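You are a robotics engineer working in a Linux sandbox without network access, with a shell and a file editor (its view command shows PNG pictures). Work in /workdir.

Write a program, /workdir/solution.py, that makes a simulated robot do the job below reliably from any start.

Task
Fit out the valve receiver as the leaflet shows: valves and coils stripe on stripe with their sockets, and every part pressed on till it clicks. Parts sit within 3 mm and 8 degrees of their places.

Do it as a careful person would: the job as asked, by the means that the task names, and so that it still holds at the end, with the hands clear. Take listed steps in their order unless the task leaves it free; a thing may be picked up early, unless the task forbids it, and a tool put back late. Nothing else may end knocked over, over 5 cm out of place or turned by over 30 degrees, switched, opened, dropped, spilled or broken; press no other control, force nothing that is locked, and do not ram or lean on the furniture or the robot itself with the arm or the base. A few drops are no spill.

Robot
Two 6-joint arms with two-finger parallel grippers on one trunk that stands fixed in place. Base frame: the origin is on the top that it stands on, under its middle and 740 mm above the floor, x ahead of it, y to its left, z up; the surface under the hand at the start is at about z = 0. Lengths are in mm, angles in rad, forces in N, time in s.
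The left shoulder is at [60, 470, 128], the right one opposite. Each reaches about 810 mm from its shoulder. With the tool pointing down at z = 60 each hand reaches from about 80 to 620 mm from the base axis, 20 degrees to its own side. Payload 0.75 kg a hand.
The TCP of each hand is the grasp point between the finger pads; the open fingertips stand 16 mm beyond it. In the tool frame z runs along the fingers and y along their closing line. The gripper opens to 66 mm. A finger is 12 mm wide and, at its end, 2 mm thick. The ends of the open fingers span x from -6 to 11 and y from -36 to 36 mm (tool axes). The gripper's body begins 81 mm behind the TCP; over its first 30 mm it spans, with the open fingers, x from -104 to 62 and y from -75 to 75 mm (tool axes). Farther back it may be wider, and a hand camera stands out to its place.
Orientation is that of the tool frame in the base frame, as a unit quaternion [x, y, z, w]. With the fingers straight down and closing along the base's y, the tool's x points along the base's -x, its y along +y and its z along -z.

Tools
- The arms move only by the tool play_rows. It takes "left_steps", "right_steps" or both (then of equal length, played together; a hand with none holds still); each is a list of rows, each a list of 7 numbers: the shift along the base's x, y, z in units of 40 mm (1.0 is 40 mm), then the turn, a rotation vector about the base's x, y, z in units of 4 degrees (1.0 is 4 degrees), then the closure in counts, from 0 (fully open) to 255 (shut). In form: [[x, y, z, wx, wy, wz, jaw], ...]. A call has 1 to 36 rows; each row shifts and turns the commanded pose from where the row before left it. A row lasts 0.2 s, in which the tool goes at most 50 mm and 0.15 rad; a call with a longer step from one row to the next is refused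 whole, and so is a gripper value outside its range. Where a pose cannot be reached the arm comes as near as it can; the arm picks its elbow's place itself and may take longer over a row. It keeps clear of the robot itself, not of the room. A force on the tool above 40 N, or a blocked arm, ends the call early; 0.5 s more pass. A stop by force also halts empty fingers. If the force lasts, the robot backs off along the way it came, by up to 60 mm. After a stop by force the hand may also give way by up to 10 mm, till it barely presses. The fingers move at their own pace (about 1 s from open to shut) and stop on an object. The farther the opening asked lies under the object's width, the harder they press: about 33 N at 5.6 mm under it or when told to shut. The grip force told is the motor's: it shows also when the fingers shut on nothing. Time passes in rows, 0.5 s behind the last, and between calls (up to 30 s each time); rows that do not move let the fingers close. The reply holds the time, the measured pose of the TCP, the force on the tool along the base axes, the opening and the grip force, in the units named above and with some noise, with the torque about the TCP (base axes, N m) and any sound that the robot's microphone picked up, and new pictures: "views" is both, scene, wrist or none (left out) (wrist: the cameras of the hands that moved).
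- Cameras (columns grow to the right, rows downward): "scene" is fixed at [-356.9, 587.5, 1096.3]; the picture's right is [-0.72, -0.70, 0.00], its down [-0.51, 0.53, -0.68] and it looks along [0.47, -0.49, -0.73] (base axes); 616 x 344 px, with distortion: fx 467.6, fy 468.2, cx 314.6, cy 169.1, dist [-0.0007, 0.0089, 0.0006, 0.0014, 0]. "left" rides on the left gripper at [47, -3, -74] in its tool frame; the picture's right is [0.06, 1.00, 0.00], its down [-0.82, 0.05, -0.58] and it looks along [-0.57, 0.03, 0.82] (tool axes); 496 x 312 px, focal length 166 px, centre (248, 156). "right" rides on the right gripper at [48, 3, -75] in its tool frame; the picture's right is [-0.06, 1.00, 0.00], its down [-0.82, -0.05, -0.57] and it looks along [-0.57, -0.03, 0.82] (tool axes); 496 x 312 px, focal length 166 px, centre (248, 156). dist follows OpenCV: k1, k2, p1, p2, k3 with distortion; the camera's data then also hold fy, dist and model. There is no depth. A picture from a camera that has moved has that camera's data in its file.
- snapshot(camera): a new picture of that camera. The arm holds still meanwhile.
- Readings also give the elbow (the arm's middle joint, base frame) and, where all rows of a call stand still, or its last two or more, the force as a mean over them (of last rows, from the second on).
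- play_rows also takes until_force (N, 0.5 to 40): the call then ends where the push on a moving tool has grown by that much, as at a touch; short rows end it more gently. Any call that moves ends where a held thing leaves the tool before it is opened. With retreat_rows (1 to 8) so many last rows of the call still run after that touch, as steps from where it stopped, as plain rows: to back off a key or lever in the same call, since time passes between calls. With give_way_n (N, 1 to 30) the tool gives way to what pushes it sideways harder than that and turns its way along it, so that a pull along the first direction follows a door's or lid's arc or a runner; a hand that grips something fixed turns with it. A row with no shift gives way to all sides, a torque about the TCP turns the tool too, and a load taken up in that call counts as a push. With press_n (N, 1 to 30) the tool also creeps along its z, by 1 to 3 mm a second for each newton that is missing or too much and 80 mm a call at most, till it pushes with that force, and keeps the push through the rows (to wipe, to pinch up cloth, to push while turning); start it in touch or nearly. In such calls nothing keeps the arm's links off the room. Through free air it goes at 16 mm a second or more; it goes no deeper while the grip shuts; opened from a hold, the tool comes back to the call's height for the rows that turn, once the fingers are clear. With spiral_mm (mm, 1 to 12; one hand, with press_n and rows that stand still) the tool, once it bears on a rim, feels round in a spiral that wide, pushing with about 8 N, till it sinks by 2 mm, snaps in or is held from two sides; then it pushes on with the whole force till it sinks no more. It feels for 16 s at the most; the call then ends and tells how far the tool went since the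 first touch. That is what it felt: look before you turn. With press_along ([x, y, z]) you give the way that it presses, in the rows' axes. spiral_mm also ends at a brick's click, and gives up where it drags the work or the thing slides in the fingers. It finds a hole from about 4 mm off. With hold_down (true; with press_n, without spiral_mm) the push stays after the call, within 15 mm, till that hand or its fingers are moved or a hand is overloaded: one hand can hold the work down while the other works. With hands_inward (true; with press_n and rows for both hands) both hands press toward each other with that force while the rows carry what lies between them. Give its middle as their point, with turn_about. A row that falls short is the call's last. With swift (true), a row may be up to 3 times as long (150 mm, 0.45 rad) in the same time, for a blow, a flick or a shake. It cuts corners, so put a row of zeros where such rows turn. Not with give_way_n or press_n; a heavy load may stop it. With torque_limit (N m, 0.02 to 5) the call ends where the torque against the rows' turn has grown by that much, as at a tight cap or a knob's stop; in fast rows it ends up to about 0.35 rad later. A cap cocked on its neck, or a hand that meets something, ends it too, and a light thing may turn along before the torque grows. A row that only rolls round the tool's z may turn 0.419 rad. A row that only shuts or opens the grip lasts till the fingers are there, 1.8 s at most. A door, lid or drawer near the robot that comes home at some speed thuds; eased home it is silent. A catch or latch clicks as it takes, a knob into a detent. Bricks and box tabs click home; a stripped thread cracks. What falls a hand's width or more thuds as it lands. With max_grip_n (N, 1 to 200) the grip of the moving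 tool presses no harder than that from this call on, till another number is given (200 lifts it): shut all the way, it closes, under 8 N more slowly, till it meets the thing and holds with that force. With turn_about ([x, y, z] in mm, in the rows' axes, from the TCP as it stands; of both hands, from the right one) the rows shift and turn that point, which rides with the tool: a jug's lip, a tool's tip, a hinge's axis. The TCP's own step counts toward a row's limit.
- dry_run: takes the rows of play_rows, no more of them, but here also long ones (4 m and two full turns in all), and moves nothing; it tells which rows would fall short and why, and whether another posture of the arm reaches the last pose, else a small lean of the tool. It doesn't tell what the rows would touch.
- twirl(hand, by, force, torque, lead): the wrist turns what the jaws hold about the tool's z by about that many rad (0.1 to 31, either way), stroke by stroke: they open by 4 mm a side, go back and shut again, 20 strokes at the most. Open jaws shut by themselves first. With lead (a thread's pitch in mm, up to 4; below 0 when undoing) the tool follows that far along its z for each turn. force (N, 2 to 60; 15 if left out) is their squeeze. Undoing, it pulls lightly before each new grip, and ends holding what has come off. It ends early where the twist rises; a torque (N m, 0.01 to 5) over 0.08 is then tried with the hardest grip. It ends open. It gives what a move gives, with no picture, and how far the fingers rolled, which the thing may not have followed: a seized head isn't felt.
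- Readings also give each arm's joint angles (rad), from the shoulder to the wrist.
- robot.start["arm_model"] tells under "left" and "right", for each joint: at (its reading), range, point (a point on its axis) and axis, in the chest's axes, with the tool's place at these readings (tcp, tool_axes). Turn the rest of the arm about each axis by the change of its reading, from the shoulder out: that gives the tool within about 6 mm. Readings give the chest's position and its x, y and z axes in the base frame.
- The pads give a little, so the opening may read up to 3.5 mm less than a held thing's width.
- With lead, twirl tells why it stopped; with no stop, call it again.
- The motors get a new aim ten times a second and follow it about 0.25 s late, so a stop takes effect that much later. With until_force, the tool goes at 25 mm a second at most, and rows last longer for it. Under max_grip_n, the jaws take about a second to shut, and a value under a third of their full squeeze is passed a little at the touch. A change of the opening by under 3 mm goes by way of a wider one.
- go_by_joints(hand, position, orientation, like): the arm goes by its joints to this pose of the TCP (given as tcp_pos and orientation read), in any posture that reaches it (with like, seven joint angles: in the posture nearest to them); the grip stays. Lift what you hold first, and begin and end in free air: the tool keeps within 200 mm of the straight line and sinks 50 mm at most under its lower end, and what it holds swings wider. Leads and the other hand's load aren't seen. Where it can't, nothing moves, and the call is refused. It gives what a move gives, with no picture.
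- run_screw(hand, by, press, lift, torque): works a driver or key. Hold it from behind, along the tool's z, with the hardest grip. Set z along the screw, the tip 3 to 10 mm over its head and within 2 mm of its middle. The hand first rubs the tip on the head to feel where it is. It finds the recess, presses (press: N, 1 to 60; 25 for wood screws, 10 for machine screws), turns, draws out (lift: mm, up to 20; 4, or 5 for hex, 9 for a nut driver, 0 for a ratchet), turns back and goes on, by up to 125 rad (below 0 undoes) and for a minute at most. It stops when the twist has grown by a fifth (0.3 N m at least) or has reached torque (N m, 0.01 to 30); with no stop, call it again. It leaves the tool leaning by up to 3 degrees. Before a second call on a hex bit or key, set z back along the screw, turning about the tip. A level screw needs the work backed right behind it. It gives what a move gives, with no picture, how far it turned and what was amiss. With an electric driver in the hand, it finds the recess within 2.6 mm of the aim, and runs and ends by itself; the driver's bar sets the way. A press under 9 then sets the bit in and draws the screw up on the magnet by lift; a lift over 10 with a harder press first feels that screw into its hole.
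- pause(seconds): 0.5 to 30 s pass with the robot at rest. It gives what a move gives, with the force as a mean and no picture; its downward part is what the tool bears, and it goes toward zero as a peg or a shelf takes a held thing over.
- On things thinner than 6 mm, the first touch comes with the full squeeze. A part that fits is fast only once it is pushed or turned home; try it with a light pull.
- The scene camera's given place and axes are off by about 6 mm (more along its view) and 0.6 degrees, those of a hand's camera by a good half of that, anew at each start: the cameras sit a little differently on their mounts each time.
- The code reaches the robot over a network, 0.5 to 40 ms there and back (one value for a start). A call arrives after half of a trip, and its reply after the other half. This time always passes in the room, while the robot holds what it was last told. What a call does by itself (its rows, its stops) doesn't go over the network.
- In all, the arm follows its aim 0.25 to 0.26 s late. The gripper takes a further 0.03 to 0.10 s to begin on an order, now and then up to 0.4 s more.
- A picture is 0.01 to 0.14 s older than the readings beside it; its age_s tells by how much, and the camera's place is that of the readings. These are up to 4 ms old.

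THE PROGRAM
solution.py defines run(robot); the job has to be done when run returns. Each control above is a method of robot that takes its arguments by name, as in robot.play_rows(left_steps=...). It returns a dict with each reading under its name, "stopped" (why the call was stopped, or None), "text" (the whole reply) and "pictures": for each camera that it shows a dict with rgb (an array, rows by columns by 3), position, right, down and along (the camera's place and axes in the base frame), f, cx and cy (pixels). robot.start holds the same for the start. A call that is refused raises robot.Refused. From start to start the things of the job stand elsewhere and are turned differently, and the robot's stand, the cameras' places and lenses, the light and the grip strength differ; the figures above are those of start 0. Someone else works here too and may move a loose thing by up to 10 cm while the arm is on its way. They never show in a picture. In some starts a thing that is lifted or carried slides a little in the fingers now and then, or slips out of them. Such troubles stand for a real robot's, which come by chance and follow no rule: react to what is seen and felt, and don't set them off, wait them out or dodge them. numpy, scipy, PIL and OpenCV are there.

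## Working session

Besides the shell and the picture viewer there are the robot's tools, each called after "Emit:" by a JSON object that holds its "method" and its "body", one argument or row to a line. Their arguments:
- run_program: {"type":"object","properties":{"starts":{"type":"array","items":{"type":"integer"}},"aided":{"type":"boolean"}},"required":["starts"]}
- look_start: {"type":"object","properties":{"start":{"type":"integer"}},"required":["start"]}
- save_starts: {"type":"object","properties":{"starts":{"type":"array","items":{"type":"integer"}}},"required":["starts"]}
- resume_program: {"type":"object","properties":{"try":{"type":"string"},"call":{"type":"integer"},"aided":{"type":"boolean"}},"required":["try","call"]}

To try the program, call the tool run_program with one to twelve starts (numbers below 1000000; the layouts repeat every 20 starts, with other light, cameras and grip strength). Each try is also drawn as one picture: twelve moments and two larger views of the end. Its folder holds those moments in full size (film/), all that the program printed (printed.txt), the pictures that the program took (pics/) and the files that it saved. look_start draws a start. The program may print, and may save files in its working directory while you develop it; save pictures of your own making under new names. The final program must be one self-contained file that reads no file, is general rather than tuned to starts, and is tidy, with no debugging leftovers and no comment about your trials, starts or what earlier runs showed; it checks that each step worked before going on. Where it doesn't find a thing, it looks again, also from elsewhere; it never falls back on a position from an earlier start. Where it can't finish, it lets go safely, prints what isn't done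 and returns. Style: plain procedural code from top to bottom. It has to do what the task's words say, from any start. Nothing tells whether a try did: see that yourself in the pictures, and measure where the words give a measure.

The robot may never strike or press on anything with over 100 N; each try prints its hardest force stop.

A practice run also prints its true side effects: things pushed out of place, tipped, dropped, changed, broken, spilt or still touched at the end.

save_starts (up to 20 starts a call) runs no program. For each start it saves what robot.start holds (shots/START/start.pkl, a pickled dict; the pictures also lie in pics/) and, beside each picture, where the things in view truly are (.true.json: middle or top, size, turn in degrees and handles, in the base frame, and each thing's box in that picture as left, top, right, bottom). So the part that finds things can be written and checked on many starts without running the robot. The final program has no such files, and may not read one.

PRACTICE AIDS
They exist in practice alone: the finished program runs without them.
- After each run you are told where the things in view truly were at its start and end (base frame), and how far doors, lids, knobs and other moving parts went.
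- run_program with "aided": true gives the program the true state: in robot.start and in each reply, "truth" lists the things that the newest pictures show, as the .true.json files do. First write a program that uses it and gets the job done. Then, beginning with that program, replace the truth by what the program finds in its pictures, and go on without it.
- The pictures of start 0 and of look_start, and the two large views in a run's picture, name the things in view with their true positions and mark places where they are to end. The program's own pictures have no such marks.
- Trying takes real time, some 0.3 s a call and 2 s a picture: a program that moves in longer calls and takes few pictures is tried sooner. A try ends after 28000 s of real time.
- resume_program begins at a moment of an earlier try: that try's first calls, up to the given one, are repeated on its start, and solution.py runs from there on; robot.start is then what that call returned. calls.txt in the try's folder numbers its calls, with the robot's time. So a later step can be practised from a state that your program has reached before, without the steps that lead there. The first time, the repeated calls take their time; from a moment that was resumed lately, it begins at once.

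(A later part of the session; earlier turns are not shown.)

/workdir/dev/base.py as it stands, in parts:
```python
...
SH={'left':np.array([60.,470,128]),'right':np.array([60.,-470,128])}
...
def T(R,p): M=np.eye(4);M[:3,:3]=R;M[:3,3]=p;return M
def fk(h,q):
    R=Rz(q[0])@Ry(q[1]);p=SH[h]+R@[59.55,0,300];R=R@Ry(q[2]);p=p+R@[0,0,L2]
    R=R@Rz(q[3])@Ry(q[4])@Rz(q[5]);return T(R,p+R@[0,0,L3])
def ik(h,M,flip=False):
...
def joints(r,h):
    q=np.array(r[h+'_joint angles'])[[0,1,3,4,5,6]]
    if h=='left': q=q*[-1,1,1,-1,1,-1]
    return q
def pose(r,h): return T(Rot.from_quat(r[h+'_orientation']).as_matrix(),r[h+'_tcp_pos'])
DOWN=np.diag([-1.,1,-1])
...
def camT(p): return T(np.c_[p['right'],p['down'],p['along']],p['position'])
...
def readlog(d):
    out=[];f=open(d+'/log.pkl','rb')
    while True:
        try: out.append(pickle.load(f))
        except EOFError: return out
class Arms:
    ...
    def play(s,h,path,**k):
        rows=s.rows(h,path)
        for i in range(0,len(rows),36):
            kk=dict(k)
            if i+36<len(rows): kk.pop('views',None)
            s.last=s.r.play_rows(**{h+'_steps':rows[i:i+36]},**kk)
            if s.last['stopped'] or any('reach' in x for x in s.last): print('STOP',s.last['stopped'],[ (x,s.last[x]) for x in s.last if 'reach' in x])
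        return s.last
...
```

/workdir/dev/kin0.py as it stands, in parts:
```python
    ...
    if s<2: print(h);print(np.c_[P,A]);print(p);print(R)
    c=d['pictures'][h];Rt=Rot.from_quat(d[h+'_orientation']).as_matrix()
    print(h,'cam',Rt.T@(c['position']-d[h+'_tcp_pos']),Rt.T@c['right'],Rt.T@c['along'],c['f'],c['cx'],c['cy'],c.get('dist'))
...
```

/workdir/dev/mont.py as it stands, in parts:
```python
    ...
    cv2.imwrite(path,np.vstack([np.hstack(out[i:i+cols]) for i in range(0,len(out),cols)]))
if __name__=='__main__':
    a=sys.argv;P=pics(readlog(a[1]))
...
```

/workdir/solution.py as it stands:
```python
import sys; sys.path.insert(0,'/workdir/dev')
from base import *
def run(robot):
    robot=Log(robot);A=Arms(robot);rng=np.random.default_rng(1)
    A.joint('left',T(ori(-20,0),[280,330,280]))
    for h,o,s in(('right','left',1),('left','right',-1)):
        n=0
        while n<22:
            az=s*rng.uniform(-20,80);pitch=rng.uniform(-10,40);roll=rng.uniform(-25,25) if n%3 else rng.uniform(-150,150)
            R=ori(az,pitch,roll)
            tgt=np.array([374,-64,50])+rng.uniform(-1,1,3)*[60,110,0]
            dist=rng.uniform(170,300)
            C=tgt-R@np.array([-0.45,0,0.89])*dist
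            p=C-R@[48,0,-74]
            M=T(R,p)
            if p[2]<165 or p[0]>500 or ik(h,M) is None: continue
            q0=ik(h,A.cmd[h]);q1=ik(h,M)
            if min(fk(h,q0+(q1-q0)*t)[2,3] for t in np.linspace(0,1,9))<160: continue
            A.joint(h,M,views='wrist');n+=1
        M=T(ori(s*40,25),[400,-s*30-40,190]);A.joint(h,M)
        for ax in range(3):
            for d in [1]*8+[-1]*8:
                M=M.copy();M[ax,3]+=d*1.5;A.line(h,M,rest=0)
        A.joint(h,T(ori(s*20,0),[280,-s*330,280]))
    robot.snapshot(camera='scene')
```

Emit:
{"method": "run_program", "body": {
  "starts": [0,1,2]
}}

```text
start 0: the program ran to its end; ended at 197 s after 146 calls; force stops 0; side effects: none; picture: runs/003_start0/film.png
truly, at the start (base frame, mm): small valve middle [541.0, 170.0, 21.0], turned -74.0 degrees; small valve middle [228.0, -11.0, 24.0], turned -87.0 degrees; tall valve middle [420.0, -370.0, 24.0], turned 71.0 degrees; black metal valve middle [176.0, -260.0, 42.0], turned 109.0 degrees; red coil middle [419.0, -252.0, 25.0], turned -32.0 degrees; green coil middle [514.0, -135.0, 24.0], turned 57.0 degrees; blue crystal middle [250.0, -278.0, 14.0], turned -48.0 degrees; yellow crystal middle [559.0, -398.0, 5.0], turned -17.0 degrees; screening can middle [292.0, 202.0, 56.0], turned 109.0 degrees; fluted knob middle [235.0, 78.0, 20.0], turned 1.0 degrees; screening can middle [162.0, 135.0, 20.0], turned 98.0 degrees; fluted knob middle [504.0, 44.0, 20.0], turned -80.0 degrees; receiver chassis middle [374.0, -64.0, 65.0], turned -90.0 degrees; blue work board middle [374.0, -64.0, 13.0], turned -90.0 degrees; green t-shirt middle [328.0, -518.0, 42.0], its own corners (two of the hem, then the upper outer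 ends) [[292.0, -397.0, 2.0], [195.0, -551.0, 11.0], [265.0, -576.0, 11.0], [342.0, -465.0, 1.0]], the middle of its top edge [277.0, -623.0, 8.0], 12% lying open; receiver leaflet middle [668.0, -28.0, 133.0], turned -90.0 degrees
truly, at the end (base frame, mm): small valve middle [541.0, 170.0, 21.0], turned -74.0 degrees; small valve middle [228.0, -11.0, 24.0], turned -87.0 degrees; tall valve middle [420.0, -370.0, 24.0], turned 71.0 degrees; black metal valve middle [176.0, -260.0, 42.0], turned 109.0 degrees; red coil middle [419.0, -252.0, 25.0], turned -32.0 degrees; green coil middle [514.0, -135.0, 24.0], turned 57.0 degrees; blue crystal middle [250.0, -278.0, 14.0], turned -48.0 degrees; yellow crystal middle [559.0, -398.0, 5.0], turned -17.0 degrees; screening can middle [292.0, 202.0, 56.0], turned 109.0 degrees; fluted knob middle [235.0, 78.0, 20.0], turned 1.0 degrees; screening can middle [162.0, 135.0, 20.0], turned 98.0 degrees; fluted knob middle [504.0, 44.0, 20.0], turned -80.0 degrees; orange t-shirt middle [278.0, 398.0, 51.0], its own corners (two of the hem, then the upper outer ends) [[279.0, 484.0, 1.0], [250.0, 446.0, 2.0], [187.0, 320.0, 1.0], [208.0, 464.0, 1.0]], the middle of its top edge [241.0, 344.0, 77.0], 11% lying open; green t-shirt middle [328.0, -518.0, 42.0], its own corners (two of the hem, then the upper outer ends) [[292.0, -397.0, 2.0], [195.0, -551.0, 11.0], [265.0, -576.0, 11.0], [342.0, -465.0, 1.0]], the middle of its top edge [277.0, -623.0, 8.0], 12% lying open; receiver chassis middle [374.0, -64.0, 65.0], turned -90.0 degrees; folded blue t-shirt middle [583.0, 387.0, 29.0], turned -89.0 degrees

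start 1: the program ran to its end; ended at 191 s after 146 calls; force stops 0; side effects: none; picture: runs/003_start1/film.png
truly, at the start (base frame, mm): small valve middle [254.0, 83.0, 24.0], turned -163.0 degrees; small valve middle [282.0, 146.0, 24.0], turned -111.0 degrees; tall valve middle [419.0, -324.0, 29.0], turned 42.0 degrees; black metal valve middle [233.0, -111.0, 24.0], turned -130.0 degrees; red coil middle [474.0, -382.0, 40.0], turned -101.0 degrees; green coil middle [195.0, -249.0, 40.0], turned -41.0 degrees; blue crystal middle [504.0, -21.0, 14.0], turned -68.0 degrees; yellow crystal middle [183.0, -316.0, 5.0], turned -11.0 degrees; screening can middle [347.0, 158.0, 56.0], turned 175.0 degrees; fluted knob middle [151.0, -67.0, 11.0], turned -149.0 degrees; screening can middle [127.0, 180.0, 47.0], turned 157.0 degrees; fluted knob middle [501.0, 37.0, 20.0], turned 146.0 degrees; receiver chassis middle [374.0, -64.0, 65.0], turned -90.0 degrees; blue work board middle [374.0, -64.0, 13.0], turned -90.0 degrees; orange t-shirt middle [278.0, 398.0, 51.0], its own corners (two of the hem, then the upper outer ends) [[279.0, 484.0, 1.0], [250.0, 446.0, 2.0], [187.0, 320.0, 1.0], [207.0, 464.0, 1.0]], the middle of its top edge [241.0, 344.0, 77.0], 11% lying open; green t-shirt middle [329.0, -518.0, 42.0], its own corners (two of the hem, then the upper outer ends) [[293.0, -397.0, 2.0], [195.0, -551.0, 11.0], [266.0, -576.0, 11.0], [343.0, -464.0, 1.0]], the middle of its top edge [277.0, -623.0, 8.0], 12% lying open
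truly, at the end (base frame, mm): small valve middle [254.0, 83.0, 24.0], turned -163.0 degrees; small valve middle [282.0, 146.0, 24.0], turned -111.0 degrees; tall valve middle [419.0, -324.0, 29.0], turned 42.0 degrees; black metal valve middle [233.0, -111.0, 24.0], turned -130.0 degrees; red coil middle [474.0, -382.0, 40.0], turned -101.0 degrees; green coil middle [195.0, -249.0, 40.0], turned -41.0 degrees; blue crystal middle [504.0, -21.0, 14.0], turned -68.0 degrees; yellow crystal middle [183.0, -316.0, 5.0], turned -11.0 degrees; screening can middle [347.0, 158.0, 56.0], turned 175.0 degrees; fluted knob middle [151.0, -67.0, 11.0], turned -149.0 degrees; screening can middle [127.0, 180.0, 47.0], turned 157.0 degrees; fluted knob middle [501.0, 37.0, 20.0], turned 146.0 degrees; orange t-shirt middle [278.0, 398.0, 51.0], its own corners (two of the hem, then the upper outer ends) [[279.0, 484.0, 1.0], [250.0, 446.0, 2.0], [187.0, 320.0, 1.0], [207.0, 464.0, 1.0]], the middle of its top edge [241.0, 344.0, 77.0], 11% lying open; green t-shirt middle [329.0, -518.0, 42.0], its own corners (two of the hem, then the upper outer ends) [[293.0, -397.0, 2.0], [195.0, -551.0, 11.0], [266.0, -576.0, 11.0], [343.0, -464.0, 1.0]], the middle of its top edge [277.0, -623.0, 8.0], 12% lying open; receiver chassis middle [374.0, -64.0, 65.0], turned -90.0 degrees; folded blue t-shirt middle [582.0, 387.0, 29.0], turned -89.0 degrees

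start 2: the program ran to its end; ended at 193 s after 146 calls; force stops 0; side effects: none; picture: runs/003_start2/film.png
truly, at the start (base frame, mm): small valve middle [305.0, 188.0, 24.0], turned 71.0 degrees; small valve middle [227.0, 119.0, 24.0], turned 104.0 degrees; tall valve middle [512.0, -55.0, 30.0], turned 97.0 degrees; black metal valve middle [176.0, -136.0, 42.0], turned -115.0 degrees; red coil middle [236.0, -180.0, 24.0], turned -88.0 degrees; green coil middle [420.0, -402.0, 16.0], turned 15.0 degrees; blue crystal middle [247.0, -80.0, 14.0], turned -46.0 degrees; screening can middle [472.0, 191.0, 56.0], turned -90.0 degrees; fluted knob middle [230.0, 54.0, 20.0], turned 1.0 degrees; screening can middle [406.0, 127.0, 56.0], turned 66.0 degrees; fluted knob middle [197.0, 221.0, 15.0], turned 13.0 degrees; receiver chassis middle [374.0, -64.0, 65.0], turned -90.0 degrees; blue work board middle [374.0, -64.0, 13.0], turned -90.0 degrees; receiver leaflet middle [656.0, -56.0, 133.0], turned -89.0 degrees; orange t-shirt middle [278.0, 398.0, 51.0], its own corners (two of the hem, then the upper outer ends) [[279.0, 484.0, 1.0], [250.0, 446.0, 2.0], [187.0, 320.0, 1.0], [207.0, 464.0, 1.0]], the middle of its top edge [241.0, 344.0, 77.0], 11% lying open; folded blue t-shirt middle [582.0, 387.0, 29.0], turned -89.0 degrees
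truly, at the end (base frame, mm): small valve middle [305.0, 188.0, 24.0], turned 71.0 degrees; small valve middle [227.0, 119.0, 24.0], turned 104.0 degrees; tall valve middle [512.0, -55.0, 30.0], turned 97.0 degrees; black metal valve middle [176.0, -136.0, 42.0], turned -115.0 degrees; red coil middle [236.0, -180.0, 24.0], turned -88.0 degrees; green coil middle [420.0, -402.0, 16.0], turned 15.0 degrees; blue crystal middle [247.0, -80.0, 14.0], turned -46.0 degrees; yellow crystal middle [535.0, -301.0, 20.0], turned 95.0 degrees; screening can middle [472.0, 191.0, 56.0], turned -90.0 degrees; fluted knob middle [230.0, 54.0, 20.0], turned 1.0 degrees; screening can middle [406.0, 127.0, 56.0], turned 66.0 degrees; fluted knob middle [197.0, 221.0, 15.0], turned 13.0 degrees; orange t-shirt middle [278.0, 398.0, 51.0], its own corners (two of the hem, then the upper outer ends) [[279.0, 484.0, 1.0], [250.0, 446.0, 2.0], [187.0, 320.0, 1.0], [207.0, 464.0, 1.0]], the middle of its top edge [241.0, 344.0, 77.0], 11% lying open; green t-shirt middle [329.0, -518.0, 42.0], its own corners (two of the hem, then the upper outer ends) [[293.0, -397.0, 2.0], [195.0, -551.0, 11.0], [265.0, -576.0, 11.0], [343.0, -464.0, 1.0]], the middle of its top edge [277.0, -623.0, 8.0], 12% lying open; receiver chassis middle [374.0, -64.0, 65.0], turned -90.0 degrees; blue work board middle [374.0, -64.0, 13.0], turned -90.0 degrees
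```

```bash
ls /workdir/runs; ls -la --time-style=full-iso /workdir/runs/*/solution.py /workdir/runs/*/printed.txt
```

```text
002_start0
003_start0
003_start1
003_start2
-rw-r--r-- 1 agent agent 3014 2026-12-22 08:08:38.607274103 +0000 /workdir/runs/002_start0/printed.txt
-rw-r--r-- 1 agent agent 1685 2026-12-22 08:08:16.540328637 +0000 /workdir/runs/002_start0/solution.py
-rw-r--r-- 1 agent agent    0 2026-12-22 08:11:20.097225317 +0000 /workdir/runs/003_start0/printed.txt
-rw-r--r-- 1 agent agent 1150 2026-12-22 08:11:19.815438237 +0000 /workdir/runs/003_start0/solution.py
-rw-r--r-- 1 agent agent    0 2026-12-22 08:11:23.326664950 +0000 /workdir/runs/003_start1/printed.txt
-rw-r--r-- 1 agent agent 1150 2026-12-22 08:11:23.046957263 +0000 /workdir/runs/003_start1/solution.py
-rw-r--r-- 1 agent agent    0 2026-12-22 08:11:32.751222933 +0000 /workdir/runs/003_start2/printed.txt
-rw-r--r-- 1 agent agent 1150 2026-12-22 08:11:32.463143334 +0000 /workdir/runs/003_start2/solution.py
```

```bash
cd /workdir
cat > dev/resp.py <<'E'
import sys; sys.path.insert(0,'dev')
from base import *
def replay(L):
    cmd={h:pose(L[0][2],h) for h in SH};out=[]
    for n,k,r in L[1:]:
        if n!='play_rows': continue
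        for h in SH:
            if h+'_steps' in k:
                for row in k[h+'_steps']:
                    M=cmd[h];cmd[h]=T(Rot.from_rotvec(np.radians(np.array(row[3:6])*4)).as_matrix()@M[:3,:3],M[:3,3]+np.array(row[:3])*40)
                out.append((h,cmd[h],r,k))
    return out
if __name__=='__main__':
    O=replay(readlog(sys.argv[1]));prev={}
    for i,(h,C,r,k) in enumerate(O[:73]):
        qc=ik(h,C);qm=joints(r,h);dq=qc-prev.get(h,qc);prev[h]=qc
        if h=='right' and (i<14 or i>22) and i<60:
            print(i,'perr',np.array(r[h+'_tcp_pos'])-C[:3,3],'qerr',((qm-qc)*1000).round(),'dir',np.sign(dq).astype(int),'F',r[h+'_ft_force'],'fk',(fk(h,qm)[:3,3]-r[h+'_tcp_pos']).round(1))
E
python3 dev/resp.py runs/003_start0
```

```text
1 perr [ 0.16 -0.61 -4.26] qerr [ -9.  20. -25.  33.  46. -34.] dir [0 0 0 0 0 0] F [3.7, 2.6, 0.0] fk [ 0.  -0.2  0.2]
2 perr [-0.8 -3.3 -0.3] qerr [ -7.  -9.   9.  11.   3. -15.] dir [ 1  1 -1 -1  1  1] F [-2.8, -5.0, -2.8] fk [-0.1 -0.2  0.4]
3 perr [ 1.06 -0.53 -1.34] qerr [-2.  3. -0. -3.  1. -9.] dir [ 1 -1  1  1  1  1] F [3.9, 4.8, 0.7] fk [-0.1  0.   0.4]
4 perr [-1.26 -1.42  1.36] qerr [-7. -1. -2. 13. 10. -3.] dir [-1  1 -1  1  1 -1] F [-4.7, -4.2, -2.3] fk [ 0.1 -0.  -0.2]
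5 perr [ 0.47 -2.4  -0.6 ] qerr [-16.  -0.  -2.  34.  14. -37.] dir [ 1 -1  1 -1 -1  1] F [2.9, 3.6, 0.1] fk [-0.4 -0.1 -0.2]
6 perr [-0.95 -2.84 -1.16] qerr [  5.  -5.  14. -12.   1.   0.] dir [ 1  1 -1 -1  1  1] F [-1.5, -7.3, -3.0] fk [ 0.1  0.2 -0. ]
7 perr [-1.3  -1.51  0.34] qerr [  8.  -4.   5. -18.   5.  -4.] dir [-1  1 -1  1  1  1] F [-3.8, -9.0, -4.1] fk [-0.3  0.2  0.5]
8 perr [ 0.69  0.46 -6.11] qerr [-1. 17. -3.  2.  4.  6.] dir [ 1 -1  1 -1 -1 -1] F [3.5, 7.0, 1.0] fk [-0.1  0.3 -0.2]
9 perr [-1.99 -1.74 -1.2 ] qerr [ 5. -2.  6. -2.  6. -5.] dir [ 1  1 -1 -1 -1  1] F [-1.4, -4.7, -0.3] fk [-0.2 -0.2  0.2]
10 perr [ 0.24  0.11 -8.28] qerr [  4.  26.  -9. -13.  19.   3.] dir [ 1 -1  1 -1  1  1] F [1.2, 6.8, -0.8] fk [ 0.4 -0.2  0.4]
11 perr [-0.06  0.5  -7.99] qerr [ 6. 15.  7. -9.  2.  6.] dir [-1 -1 -1  1  1 -1] F [0.3, 1.1, -3.9] fk [-0.4 -0.3 -0.4]
12 perr [ 0.18 -0.32 -6.  ] qerr [-6. 16. -6. 14. 14. -6.] dir [-1 -1  1  1 -1 -1] F [5.9, 4.2, 2.0] fk [-0.3  0.4  0.7]
13 perr [ 1.92 -0.58 -0.98] qerr [-6. 10. -8.  2. 10. -2.] dir [ 1 -1  1  1 -1  1] F [3.9, 3.0, 1.5] fk [-0.1  0.  -0.2]
23 perr [-1.8 -3.  -3.5] qerr [ -6.  -7.  21.  15.  -8. -14.] dir [ 1  1 -1 -1  1  1] F [-3.6, -4.8, -1.0] fk [ 0.2 -0.1 -0.1]
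24 perr [-3.1 -2.8 -3.4] qerr [ -4. -11.  26.  13. -10. -11.] dir [-1  1 -1  1  1 -1] F [-4.1, -5.0, -1.9] fk [-0.  -0.3 -0.2]
25 perr [-3.4 -1.7 -3. ] qerr [ -1. -10.  24.  12. -11.  -7.] dir [-1  1 -1  1  1 -1] F [-4.7, -5.0, -1.9] fk [-0.1 -0.  -0. ]
26 perr [-3.7 -1.4 -2.4] qerr [ -0. -10.  24.  11. -12.  -7.] dir [-1  1 -1  1  1 -1] F [-4.5, -5.5, -2.0] fk [ 0.2 -0.  -0.3]
27 perr [-3.8 -0.9 -2.7] qerr [  0. -10.  24.  12. -12.  -6.] dir [-1  1 -1  1  1 -1] F [-3.5, -4.6, -2.1] fk [-0.  -0.3 -0.4]
28 perr [-2.8 -1.9 -1.7] qerr [ -2. -11.  22.  11.  -9.  -8.] dir [-1  1 -1  1  1 -1] F [-4.4, -5.6, -1.8] fk [-0.1 -0.3 -0.1]
29 perr [-3.4 -1.4 -2.2] qerr [ -2. -11.  23.  12. -11.  -9.] dir [-1  1 -1  1  1 -1] F [-4.7, -5.1, -1.5] fk [ 0.2 -0.5  0.3]
30 perr [-3.  -1.9 -2.2] qerr [ -2. -10.  21.  13.  -9.  -9.] dir [-1  1 -1  1  1 -1] F [-4.7, -4.7, -1.3] fk [-0.   0.1  0.1]
31 perr [-3.3 -1.7 -2.3] qerr [ -1. -11.  23.  11.  -9.  -8.] dir [-1  1 -1  1  1 -1] F [-4.9, -5.4, -2.8] fk [-0.2 -0.5  0.1]
32 perr [-1.8 -1.7 -2.3] qerr [ -4.  -6.  16.  13.  -7. -11.] dir [ 1 -1  1 -1 -1  1] F [-1.6, -2.6, -1.1] fk [ 0.2 -0.1 -0.2]
33 perr [-0.3 -1.6 -2.3] qerr [ -7.  -2.  11.  14.  -6. -14.] dir [ 1 -1  1 -1 -1  1] F [1.0, 1.5, 2.4] fk [ 0.2 -0.2 -0.2]
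34 perr [ 0.7 -2.  -3.8] qerr [ -9.   1.  11.  15.  -6. -15.] dir [ 1 -1  1 -1 -1  1] F [1.8, 2.0, 2.2] fk [ 0.2 -0.3 -0.4]
35 perr [ 0.6 -1.  -5.1] qerr [ -8.   4.  10.  15.  -7. -13.] dir [ 1 -1  1 -1 -1  1] F [1.9, 2.4, 2.8] fk [ 0.2 -0.5 -0.5]
36 perr [ 0.7 -1.4 -6.9] qerr [ -9.   8.  10.  16.  -5. -14.] dir [ 1 -1  1 -1 -1  1] F [3.7, 4.6, 2.0] fk [ 0.5 -0.5 -0.6]
37 perr [ 0.5 -0.9 -8.4] qerr [ -6.  11.   8.  15.  -5. -12.] dir [ 1 -1  1 -1 -1  1] F [3.7, 5.3, 1.7] fk [-0.2  0.5 -0.1]
38 perr [ 1.1 -0.4 -8.7] qerr [ -8.  14.   5.  15.  -4. -14.] dir [ 1 -1  1 -1 -1  1] F [3.0, 4.2, 0.5] fk [ 0.2 -0.1 -0.5]
39 perr [  0.9  -0.6 -11.5] qerr [ -6.  16.   9.  15.  -4. -15.] dir [ 1 -1  1 -1 -1  1] F [5.2, 6.3, 0.7] fk [-0.5 -0.1  0.1]
40 perr [  0.1  -1.5 -11.8] qerr [ -6.  12.  15.  16.  -7. -14.] dir [ 1  1 -1 -1  1  1] F [2.6, 3.3, 0.4] fk [-0.5  0.   0.4]
41 perr [ -0.3  -2.6 -11.6] qerr [ -8.   7.  21.  15.  -9. -16.] dir [ 1  1 -1 -1  1  1] F [1.2, 1.0, -0.8] fk [ 0.1 -0.6  0.2]
42 perr [ -0.9  -3.2 -10.5] qerr [ -8.   3.  25.  13. -11. -14.] dir [ 1  1 -1 -1  1  1] F [-1.3, -2.8, -1.9] fk [ 0.1 -0.4 -0.1]
43 perr [-0.5 -3.7 -8.6] qerr [ -8.  -1.  27.  14. -13. -15.] dir [ 1  1 -1 -1  1  1] F [-1.7, -3.3, -3.1] fk [-0.5  0.2 -0.1]
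44 perr [-0.5 -3.2 -5. ] qerr [ -8.  -5.  22.  14. -13. -16.] dir [ 1  1 -1 -1  1  1] F [-3.1, -5.0, -1.8] fk [-0.   0.1  0.3]
45 perr [-1.2 -3.4 -4.2] qerr [ -7. -10.  27.  15. -15. -14.] dir [ 1  1 -1 -1  1  1] F [-3.3, -5.5, -1.8] fk [-0.4  0.  -0.2]
46 perr [-0.4 -4.  -3.4] qerr [ -9. -10.  25.  16. -13. -16.] dir [ 1  1 -1 -1  1  1] F [-4.8, -5.4, -2.5] fk [-0.3  0.2  0. ]
47 perr [-0.9 -4.2 -3.1] qerr [ -7. -13.  27.  15. -14. -13.] dir [ 1  1 -1 -1  1  1] F [-3.7, -5.6, -2.2] fk [-0.8  0.4  0.6]
48 perr [-0.9 -2.4 -2.9] qerr [ -5.  -7.  20.  14. -10. -11.] dir [-1 -1  1  1 -1 -1] F [-1.0, -2.6, -2.5] fk [-0.7  0.2 -0.4]
49 perr [-0.8 -0.8 -3. ] qerr [-3. -3. 13. 13. -9. -9.] dir [-1 -1  1  1 -1 -1] F [1.3, 1.1, 1.8] fk [-0.7  0.3 -0.2]
50 perr [-1.1  0.3 -4. ] qerr [-1.  2.  8. 12. -7. -7.] dir [-1 -1  1  1 -1 -1] F [2.4, 2.5, 1.2] fk [-0.5  0.5  0.4]
51 perr [-1.7  0.9 -5.9] qerr [-1.  6.  8. 11. -4. -6.] dir [-1 -1  1  1 -1 -1] F [2.7, 3.6, 1.8] fk [ 0.1 -0.3  0. ]
52 perr [-1.2  1.1 -6.7] qerr [-1. 10.  4. 10. -4. -6.] dir [-1 -1  1  1 -1 -1] F [2.2, 5.4, 2.0] fk [ 0.2  0.2 -0.1]
53 perr [-1.4  1.5 -9.7] qerr [-0. 14.  7. 10. -6. -7.] dir [-1 -1  1  1 -1 -1] F [3.7, 5.7, 1.3] fk [ 0.5 -0.3 -0.2]
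54 perr [ -1.5   1.7 -12. ] qerr [ 1. 17.  8. 11. -5. -7.] dir [-1 -1  1  1 -1 -1] F [5.8, 6.4, 1.1] fk [-0.2 -0.3  0.5]
55 perr [ -0.9   1.  -12.4] qerr [-1. 20.  9. 11. -6. -8.] dir [-1 -1  1  1 -1 -1] F [5.3, 7.5, 0.3] fk [ 0.1  0.1 -0.9]
56 perr [ -0.8   0.7 -13.7] qerr [ -1.  18.  13.  11. -11.  -9.] dir [ 0 -1 -1  1  1 -1] F [4.0, 5.1, -0.8] fk [-0.   0.3 -0. ]
57 perr [ -1.3   0.4 -15.2] qerr [ -1.  19.  17.  10. -12.  -9.] dir [ 0 -1 -1  1  1 -1] F [2.6, 4.4, -1.6] fk [ 0.  -0.  -0.3]
58 perr [ -1.7  -0.2 -15.6] qerr [ -1.  15.  22.  10. -14.  -8.] dir [ 0 -1 -1  1  1 -1] F [1.5, 3.2, -2.4] fk [-0.  -0.   0.4]
59 perr [ -1.9  -0.6 -16. ] qerr [ -1.  15.  22.  10. -11.  -8.] dir [ 0 -1 -1  1  1 -1] F [0.3, 1.0, -3.2] fk [-0.   0.   0.3]
```

```bash
cd /workdir; cat > dev/mont.py <<'E'
import sys; sys.path.insert(0,'/workdir/dev')
from base import *
def pics(L,cam=None):
    return [(i,c,p,r) for i,(n,k,r) in enumerate(L) for c,p in (r.get('pictures') or {}).items() if cam is None or c in cam]
def montage(ims,cols,path,s=1,labels=None,flip=False):
    out=[]
    for j,im in enumerate(ims):
        if flip: im=im[::-1,::-1]
        im=cv2.resize(np.ascontiguousarray(im[:,:,::-1]),None,fx=s,fy=s,interpolation=cv2.INTER_CUBIC)
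        if labels: cv2.putText(im,str(labels[j]),(3,14),0,0.5,(0,255,255),1)
        out.append(im)
    H=max(o.shape[0] for o in out);W=max(o.shape[1] for o in out)
    out=[cv2.copyMakeBorder(o,0,H-o.shape[0],0,W-o.shape[1],0) for o in out]
    while len(out)%cols: out.append(np.zeros_like(out[0]))
    cv2.imwrite(path,np.vstack([np.hstack(out[i:i+cols]) for i in range(0,len(out),cols)]))
if __name__=='__main__':
    a=sys.argv;P=pics(readlog(a[1]))
    sel=eval(a[2]);P=[p for p in P if p[0] in sel]
    montage([p[2]['rgb'] for p in P],int(a[3]),'/workdir/v/a.png',float(a[4]),[f'{p[0]}{p[1][0]}' for p in P])
E
python3 dev/mont.py runs/003_start0 "range(2,14)" 3 1.2
```

```text
(no output)
```

View /workdir/v/a.png

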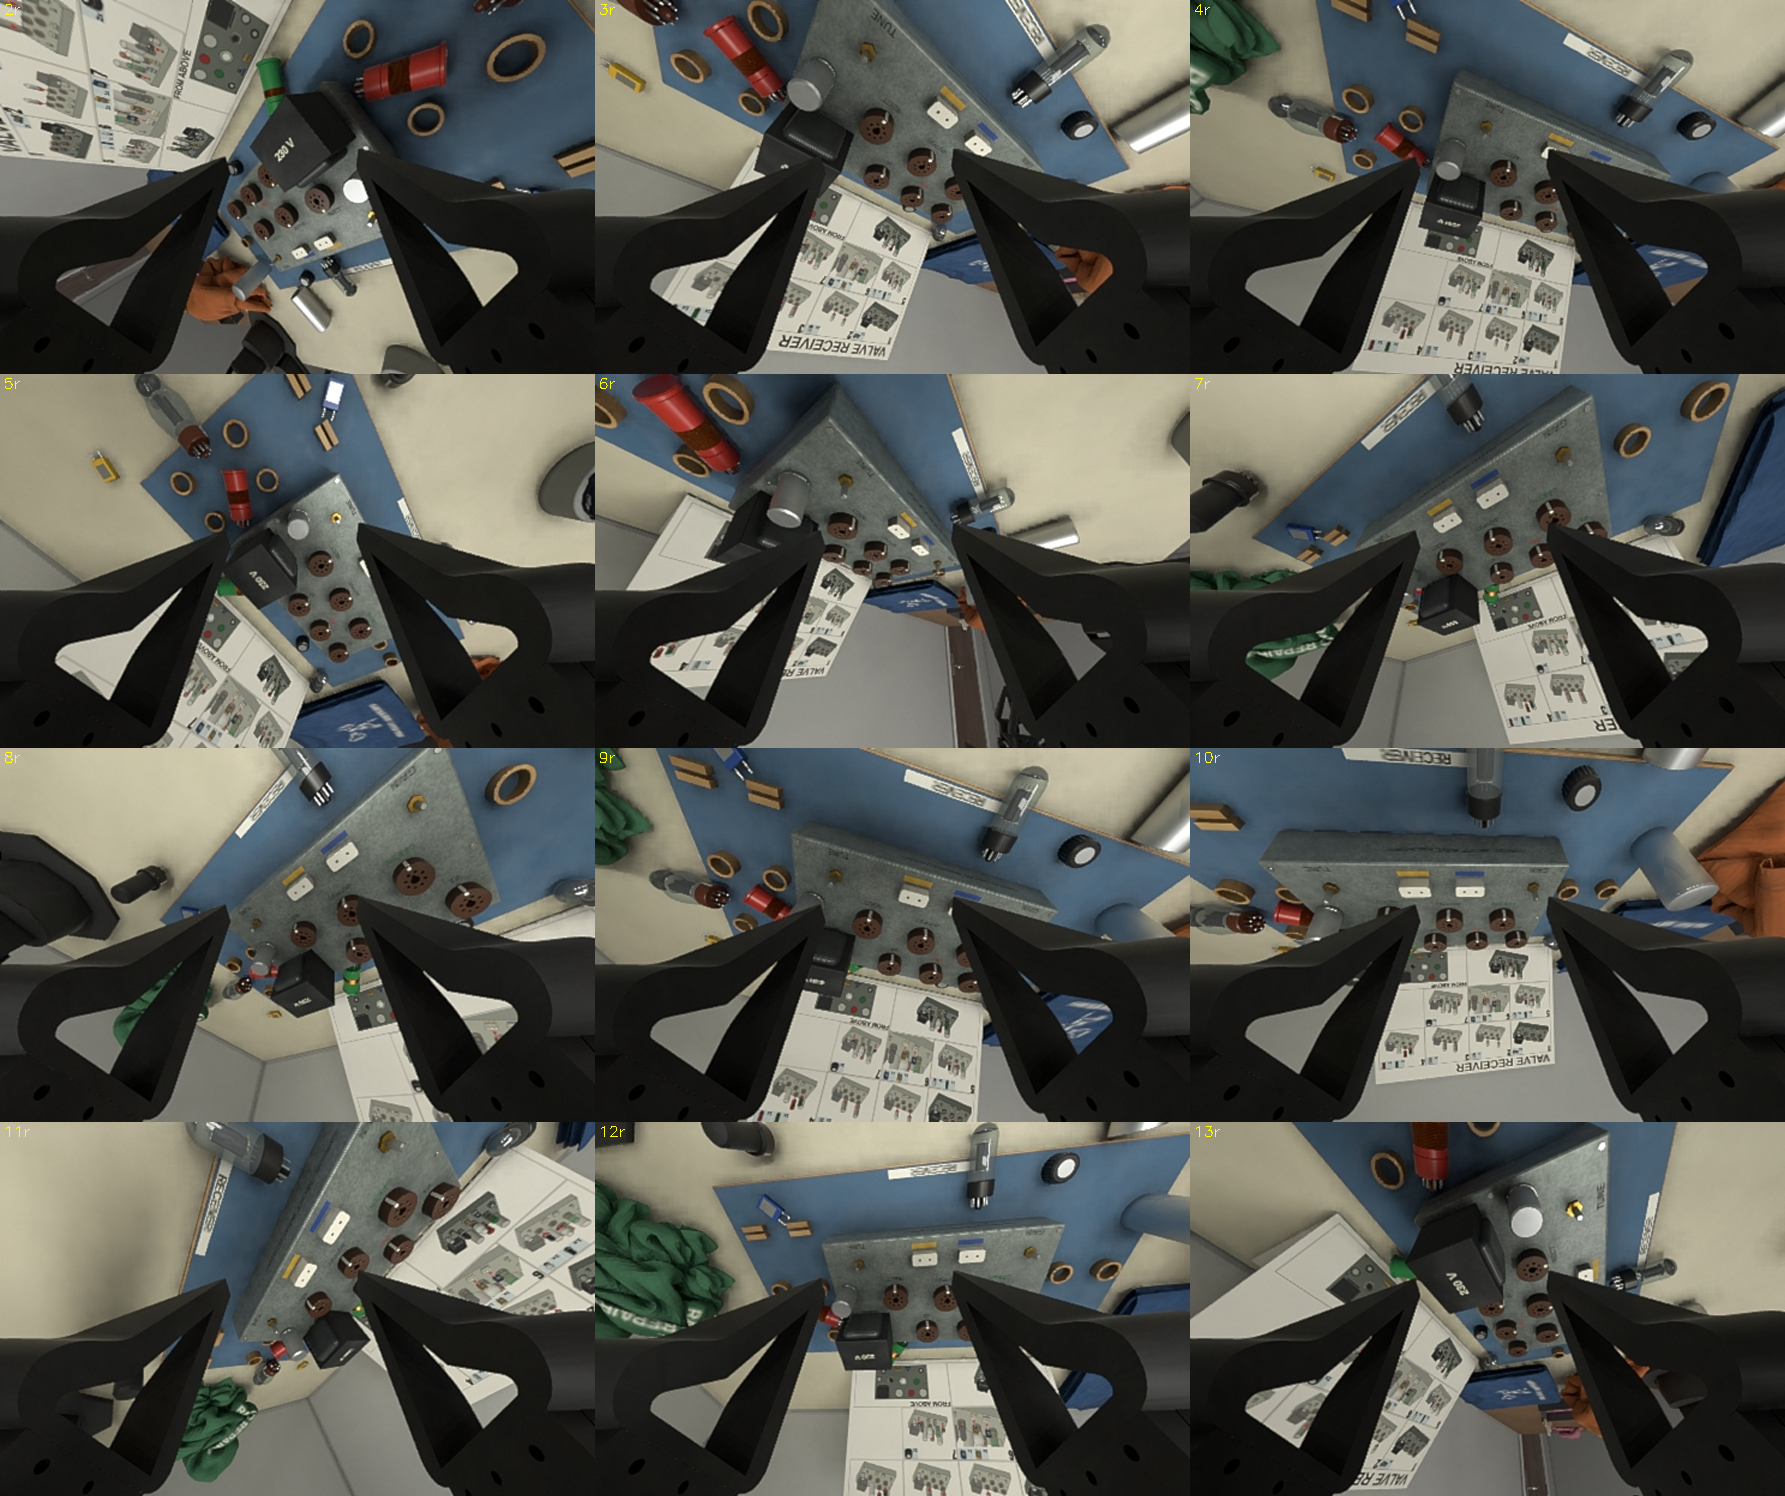

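```bash
cd /workdir; cat > dev/rect0.py <<'E'
import sys; sys.path.insert(0,'dev')
from base import *
from mont import *
from scipy.optimize import least_squares
d=pickle.load(open('shots/0/start.pkl','rb'))
K=np.array([[166,0,248],[0,166,156],[0,0,1.]])
def proj(C,P): X=(np.atleast_2d(P)-C[:3,3])@C[:3,:3];return X[:,:2]/X[:,2:]*166+[248,156]
obs={'left':{'c1':(232,251),'c2':(808,251),'c3':(793,515),'b1':(1085,84),'tune':(340,314),'gain':(749,313),'yh':(497,310),'bh':(608,309),'green':(700,417),'v1':(752,496),'red':(653,497),'rect':(448,409),'r1':(863,372),'r2':(959,371),'r4':(170,378),'cap':(283,420),'s1':(60,211),'s2':(192,211)},
'right':{'c1':(797,89),'b2':(629,496),'tune':(899,154),'gain':(1430,82),'yh':(1111,116),'bh':(1258,96),'green':(1308,246),'v1':(1319,360),'red':(1185,371),'v2':(1058,384),'out':(1146,261),'rect':(993,264),'r3':(727,278),'r4':(617,290),'r5':(751,431),'r6':(657,437),'cap':(856,277),'s1':(571,95),'s2':(701,75),'t1':(833,376),'t2':(988,365),'t3':(834,484)}}
names=sorted(set(obs['left'])|set(obs['right']))
C0={h:camT(d['pictures'][h]) for h in obs}
def ray(C,uv,z): v=C[:3,:3]@[(uv[0]-248)/166,(uv[1]-156)/166,1];return C[:3,3]+v*(z-C[2,3])/v[2]
U={h:{k:(np.array(v)+.5)/3-.5 for k,v in obs[h].items()} for h in obs}
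z0={n:{'c':50,'b':9,'r':25,'s':20,'t':121}.get(n[0],62) if n[1].isdigit() and n[0]!='v' else 62 for n in names}
X0=np.array([ray(C0[h],U[h][n],z0[n]) for n in names for h in [[h for h in obs if n in obs[h]][0]]])
def un(x): return {h:C0[h]@T(Rot.from_rotvec(x[6*i:6*i+3]).as_matrix(),x[6*i+3:6*i+6]) for i,h in enumerate(obs)},dict(zip(names,x[12:].reshape(-1,3)))
def res(x):
    C,P=un(x);r=[(proj(C[h],P[n])[0]-U[h][n]) for h in obs for n in obs[h]]
    r+=[(P['c1'][:2]-[286,-209])*5,(P['c2'][:2]-[286,81])*5,(P['c3'][:2]-[462,81])*5,(P['b1']-[214,226,9])*5,(P['b2']-[534,-354,9])*5,[P['c1'][2]-P['c2'][2],P['c1'][2]-P['c3'][2]]]
    r+=[[P[n][2]-25 for n in names if n[0]=='r' and n[1].isdigit()],[P[n][2]-121 for n in('t1','t2','t3')],[P[n][2]-P['green'][2] for n in('v1','v2','red','out','rect')]]
    return np.concatenate(r+[x[[3,4,5,9,10,11]]*0.02])
s=least_squares(res,np.r_[np.zeros(12),X0.ravel()]);C,P=un(s.x);print(np.abs(s.fun).max());print(np.degrees(s.x[:3]),s.x[3:6],np.degrees(s.x[6:9]),s.x[9:12])
for n in names: print(n,P[n].round(1),end='; ')
E
python3 dev/rect0.py
```

```text
0.910220408987584
[ 0.1  -0.94  2.71] [  8.31   0.62 -10.68] [ 1.51 -2.77  1.91] [ 3.59  9.57 -4.44]
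b1 [214. 226.   9.]; b2 [ 534. -354.    9.]; bh [310.5 -22.8  74. ]; c1 [ 286.  -209.    57.6]; c2 [286.   81.   57.6]; c3 [462.   81.   57.7]; cap [ 358.2 -188.8  101.9]; gain [313.9  49.3  67.3]; green [371.7  21.5  77.1]; out [370.9 -49.2  77.1]; r1 [367.2 127.4  25. ]; r2 [366.8 191.9  25. ]; r3 [ 369.  -252.5   25. ]; r4 [ 368.7 -320.    25. ]; r5 [ 473.1 -248.9   25. ]; r6 [ 471.8 -316.5   25. ]; rect [ 365.1 -119.9   77.1]; red [429.8 -11.5  77. ]; s1 [ 273.3 -320.4   21.7]; s2 [ 272.9 -253.5   19.3]; t1 [ 396.1 -201.5  121. ]; t2 [ 397.5 -133.5  121. ]; t3 [ 456.  -201.8  121. ]; tune [ 315.4 -164.4   65.3]; v1 [429.7  52.9  77.2]; v2 [431.2 -75.7  77.1]; yh [311.  -79.1  73.3]; 
```

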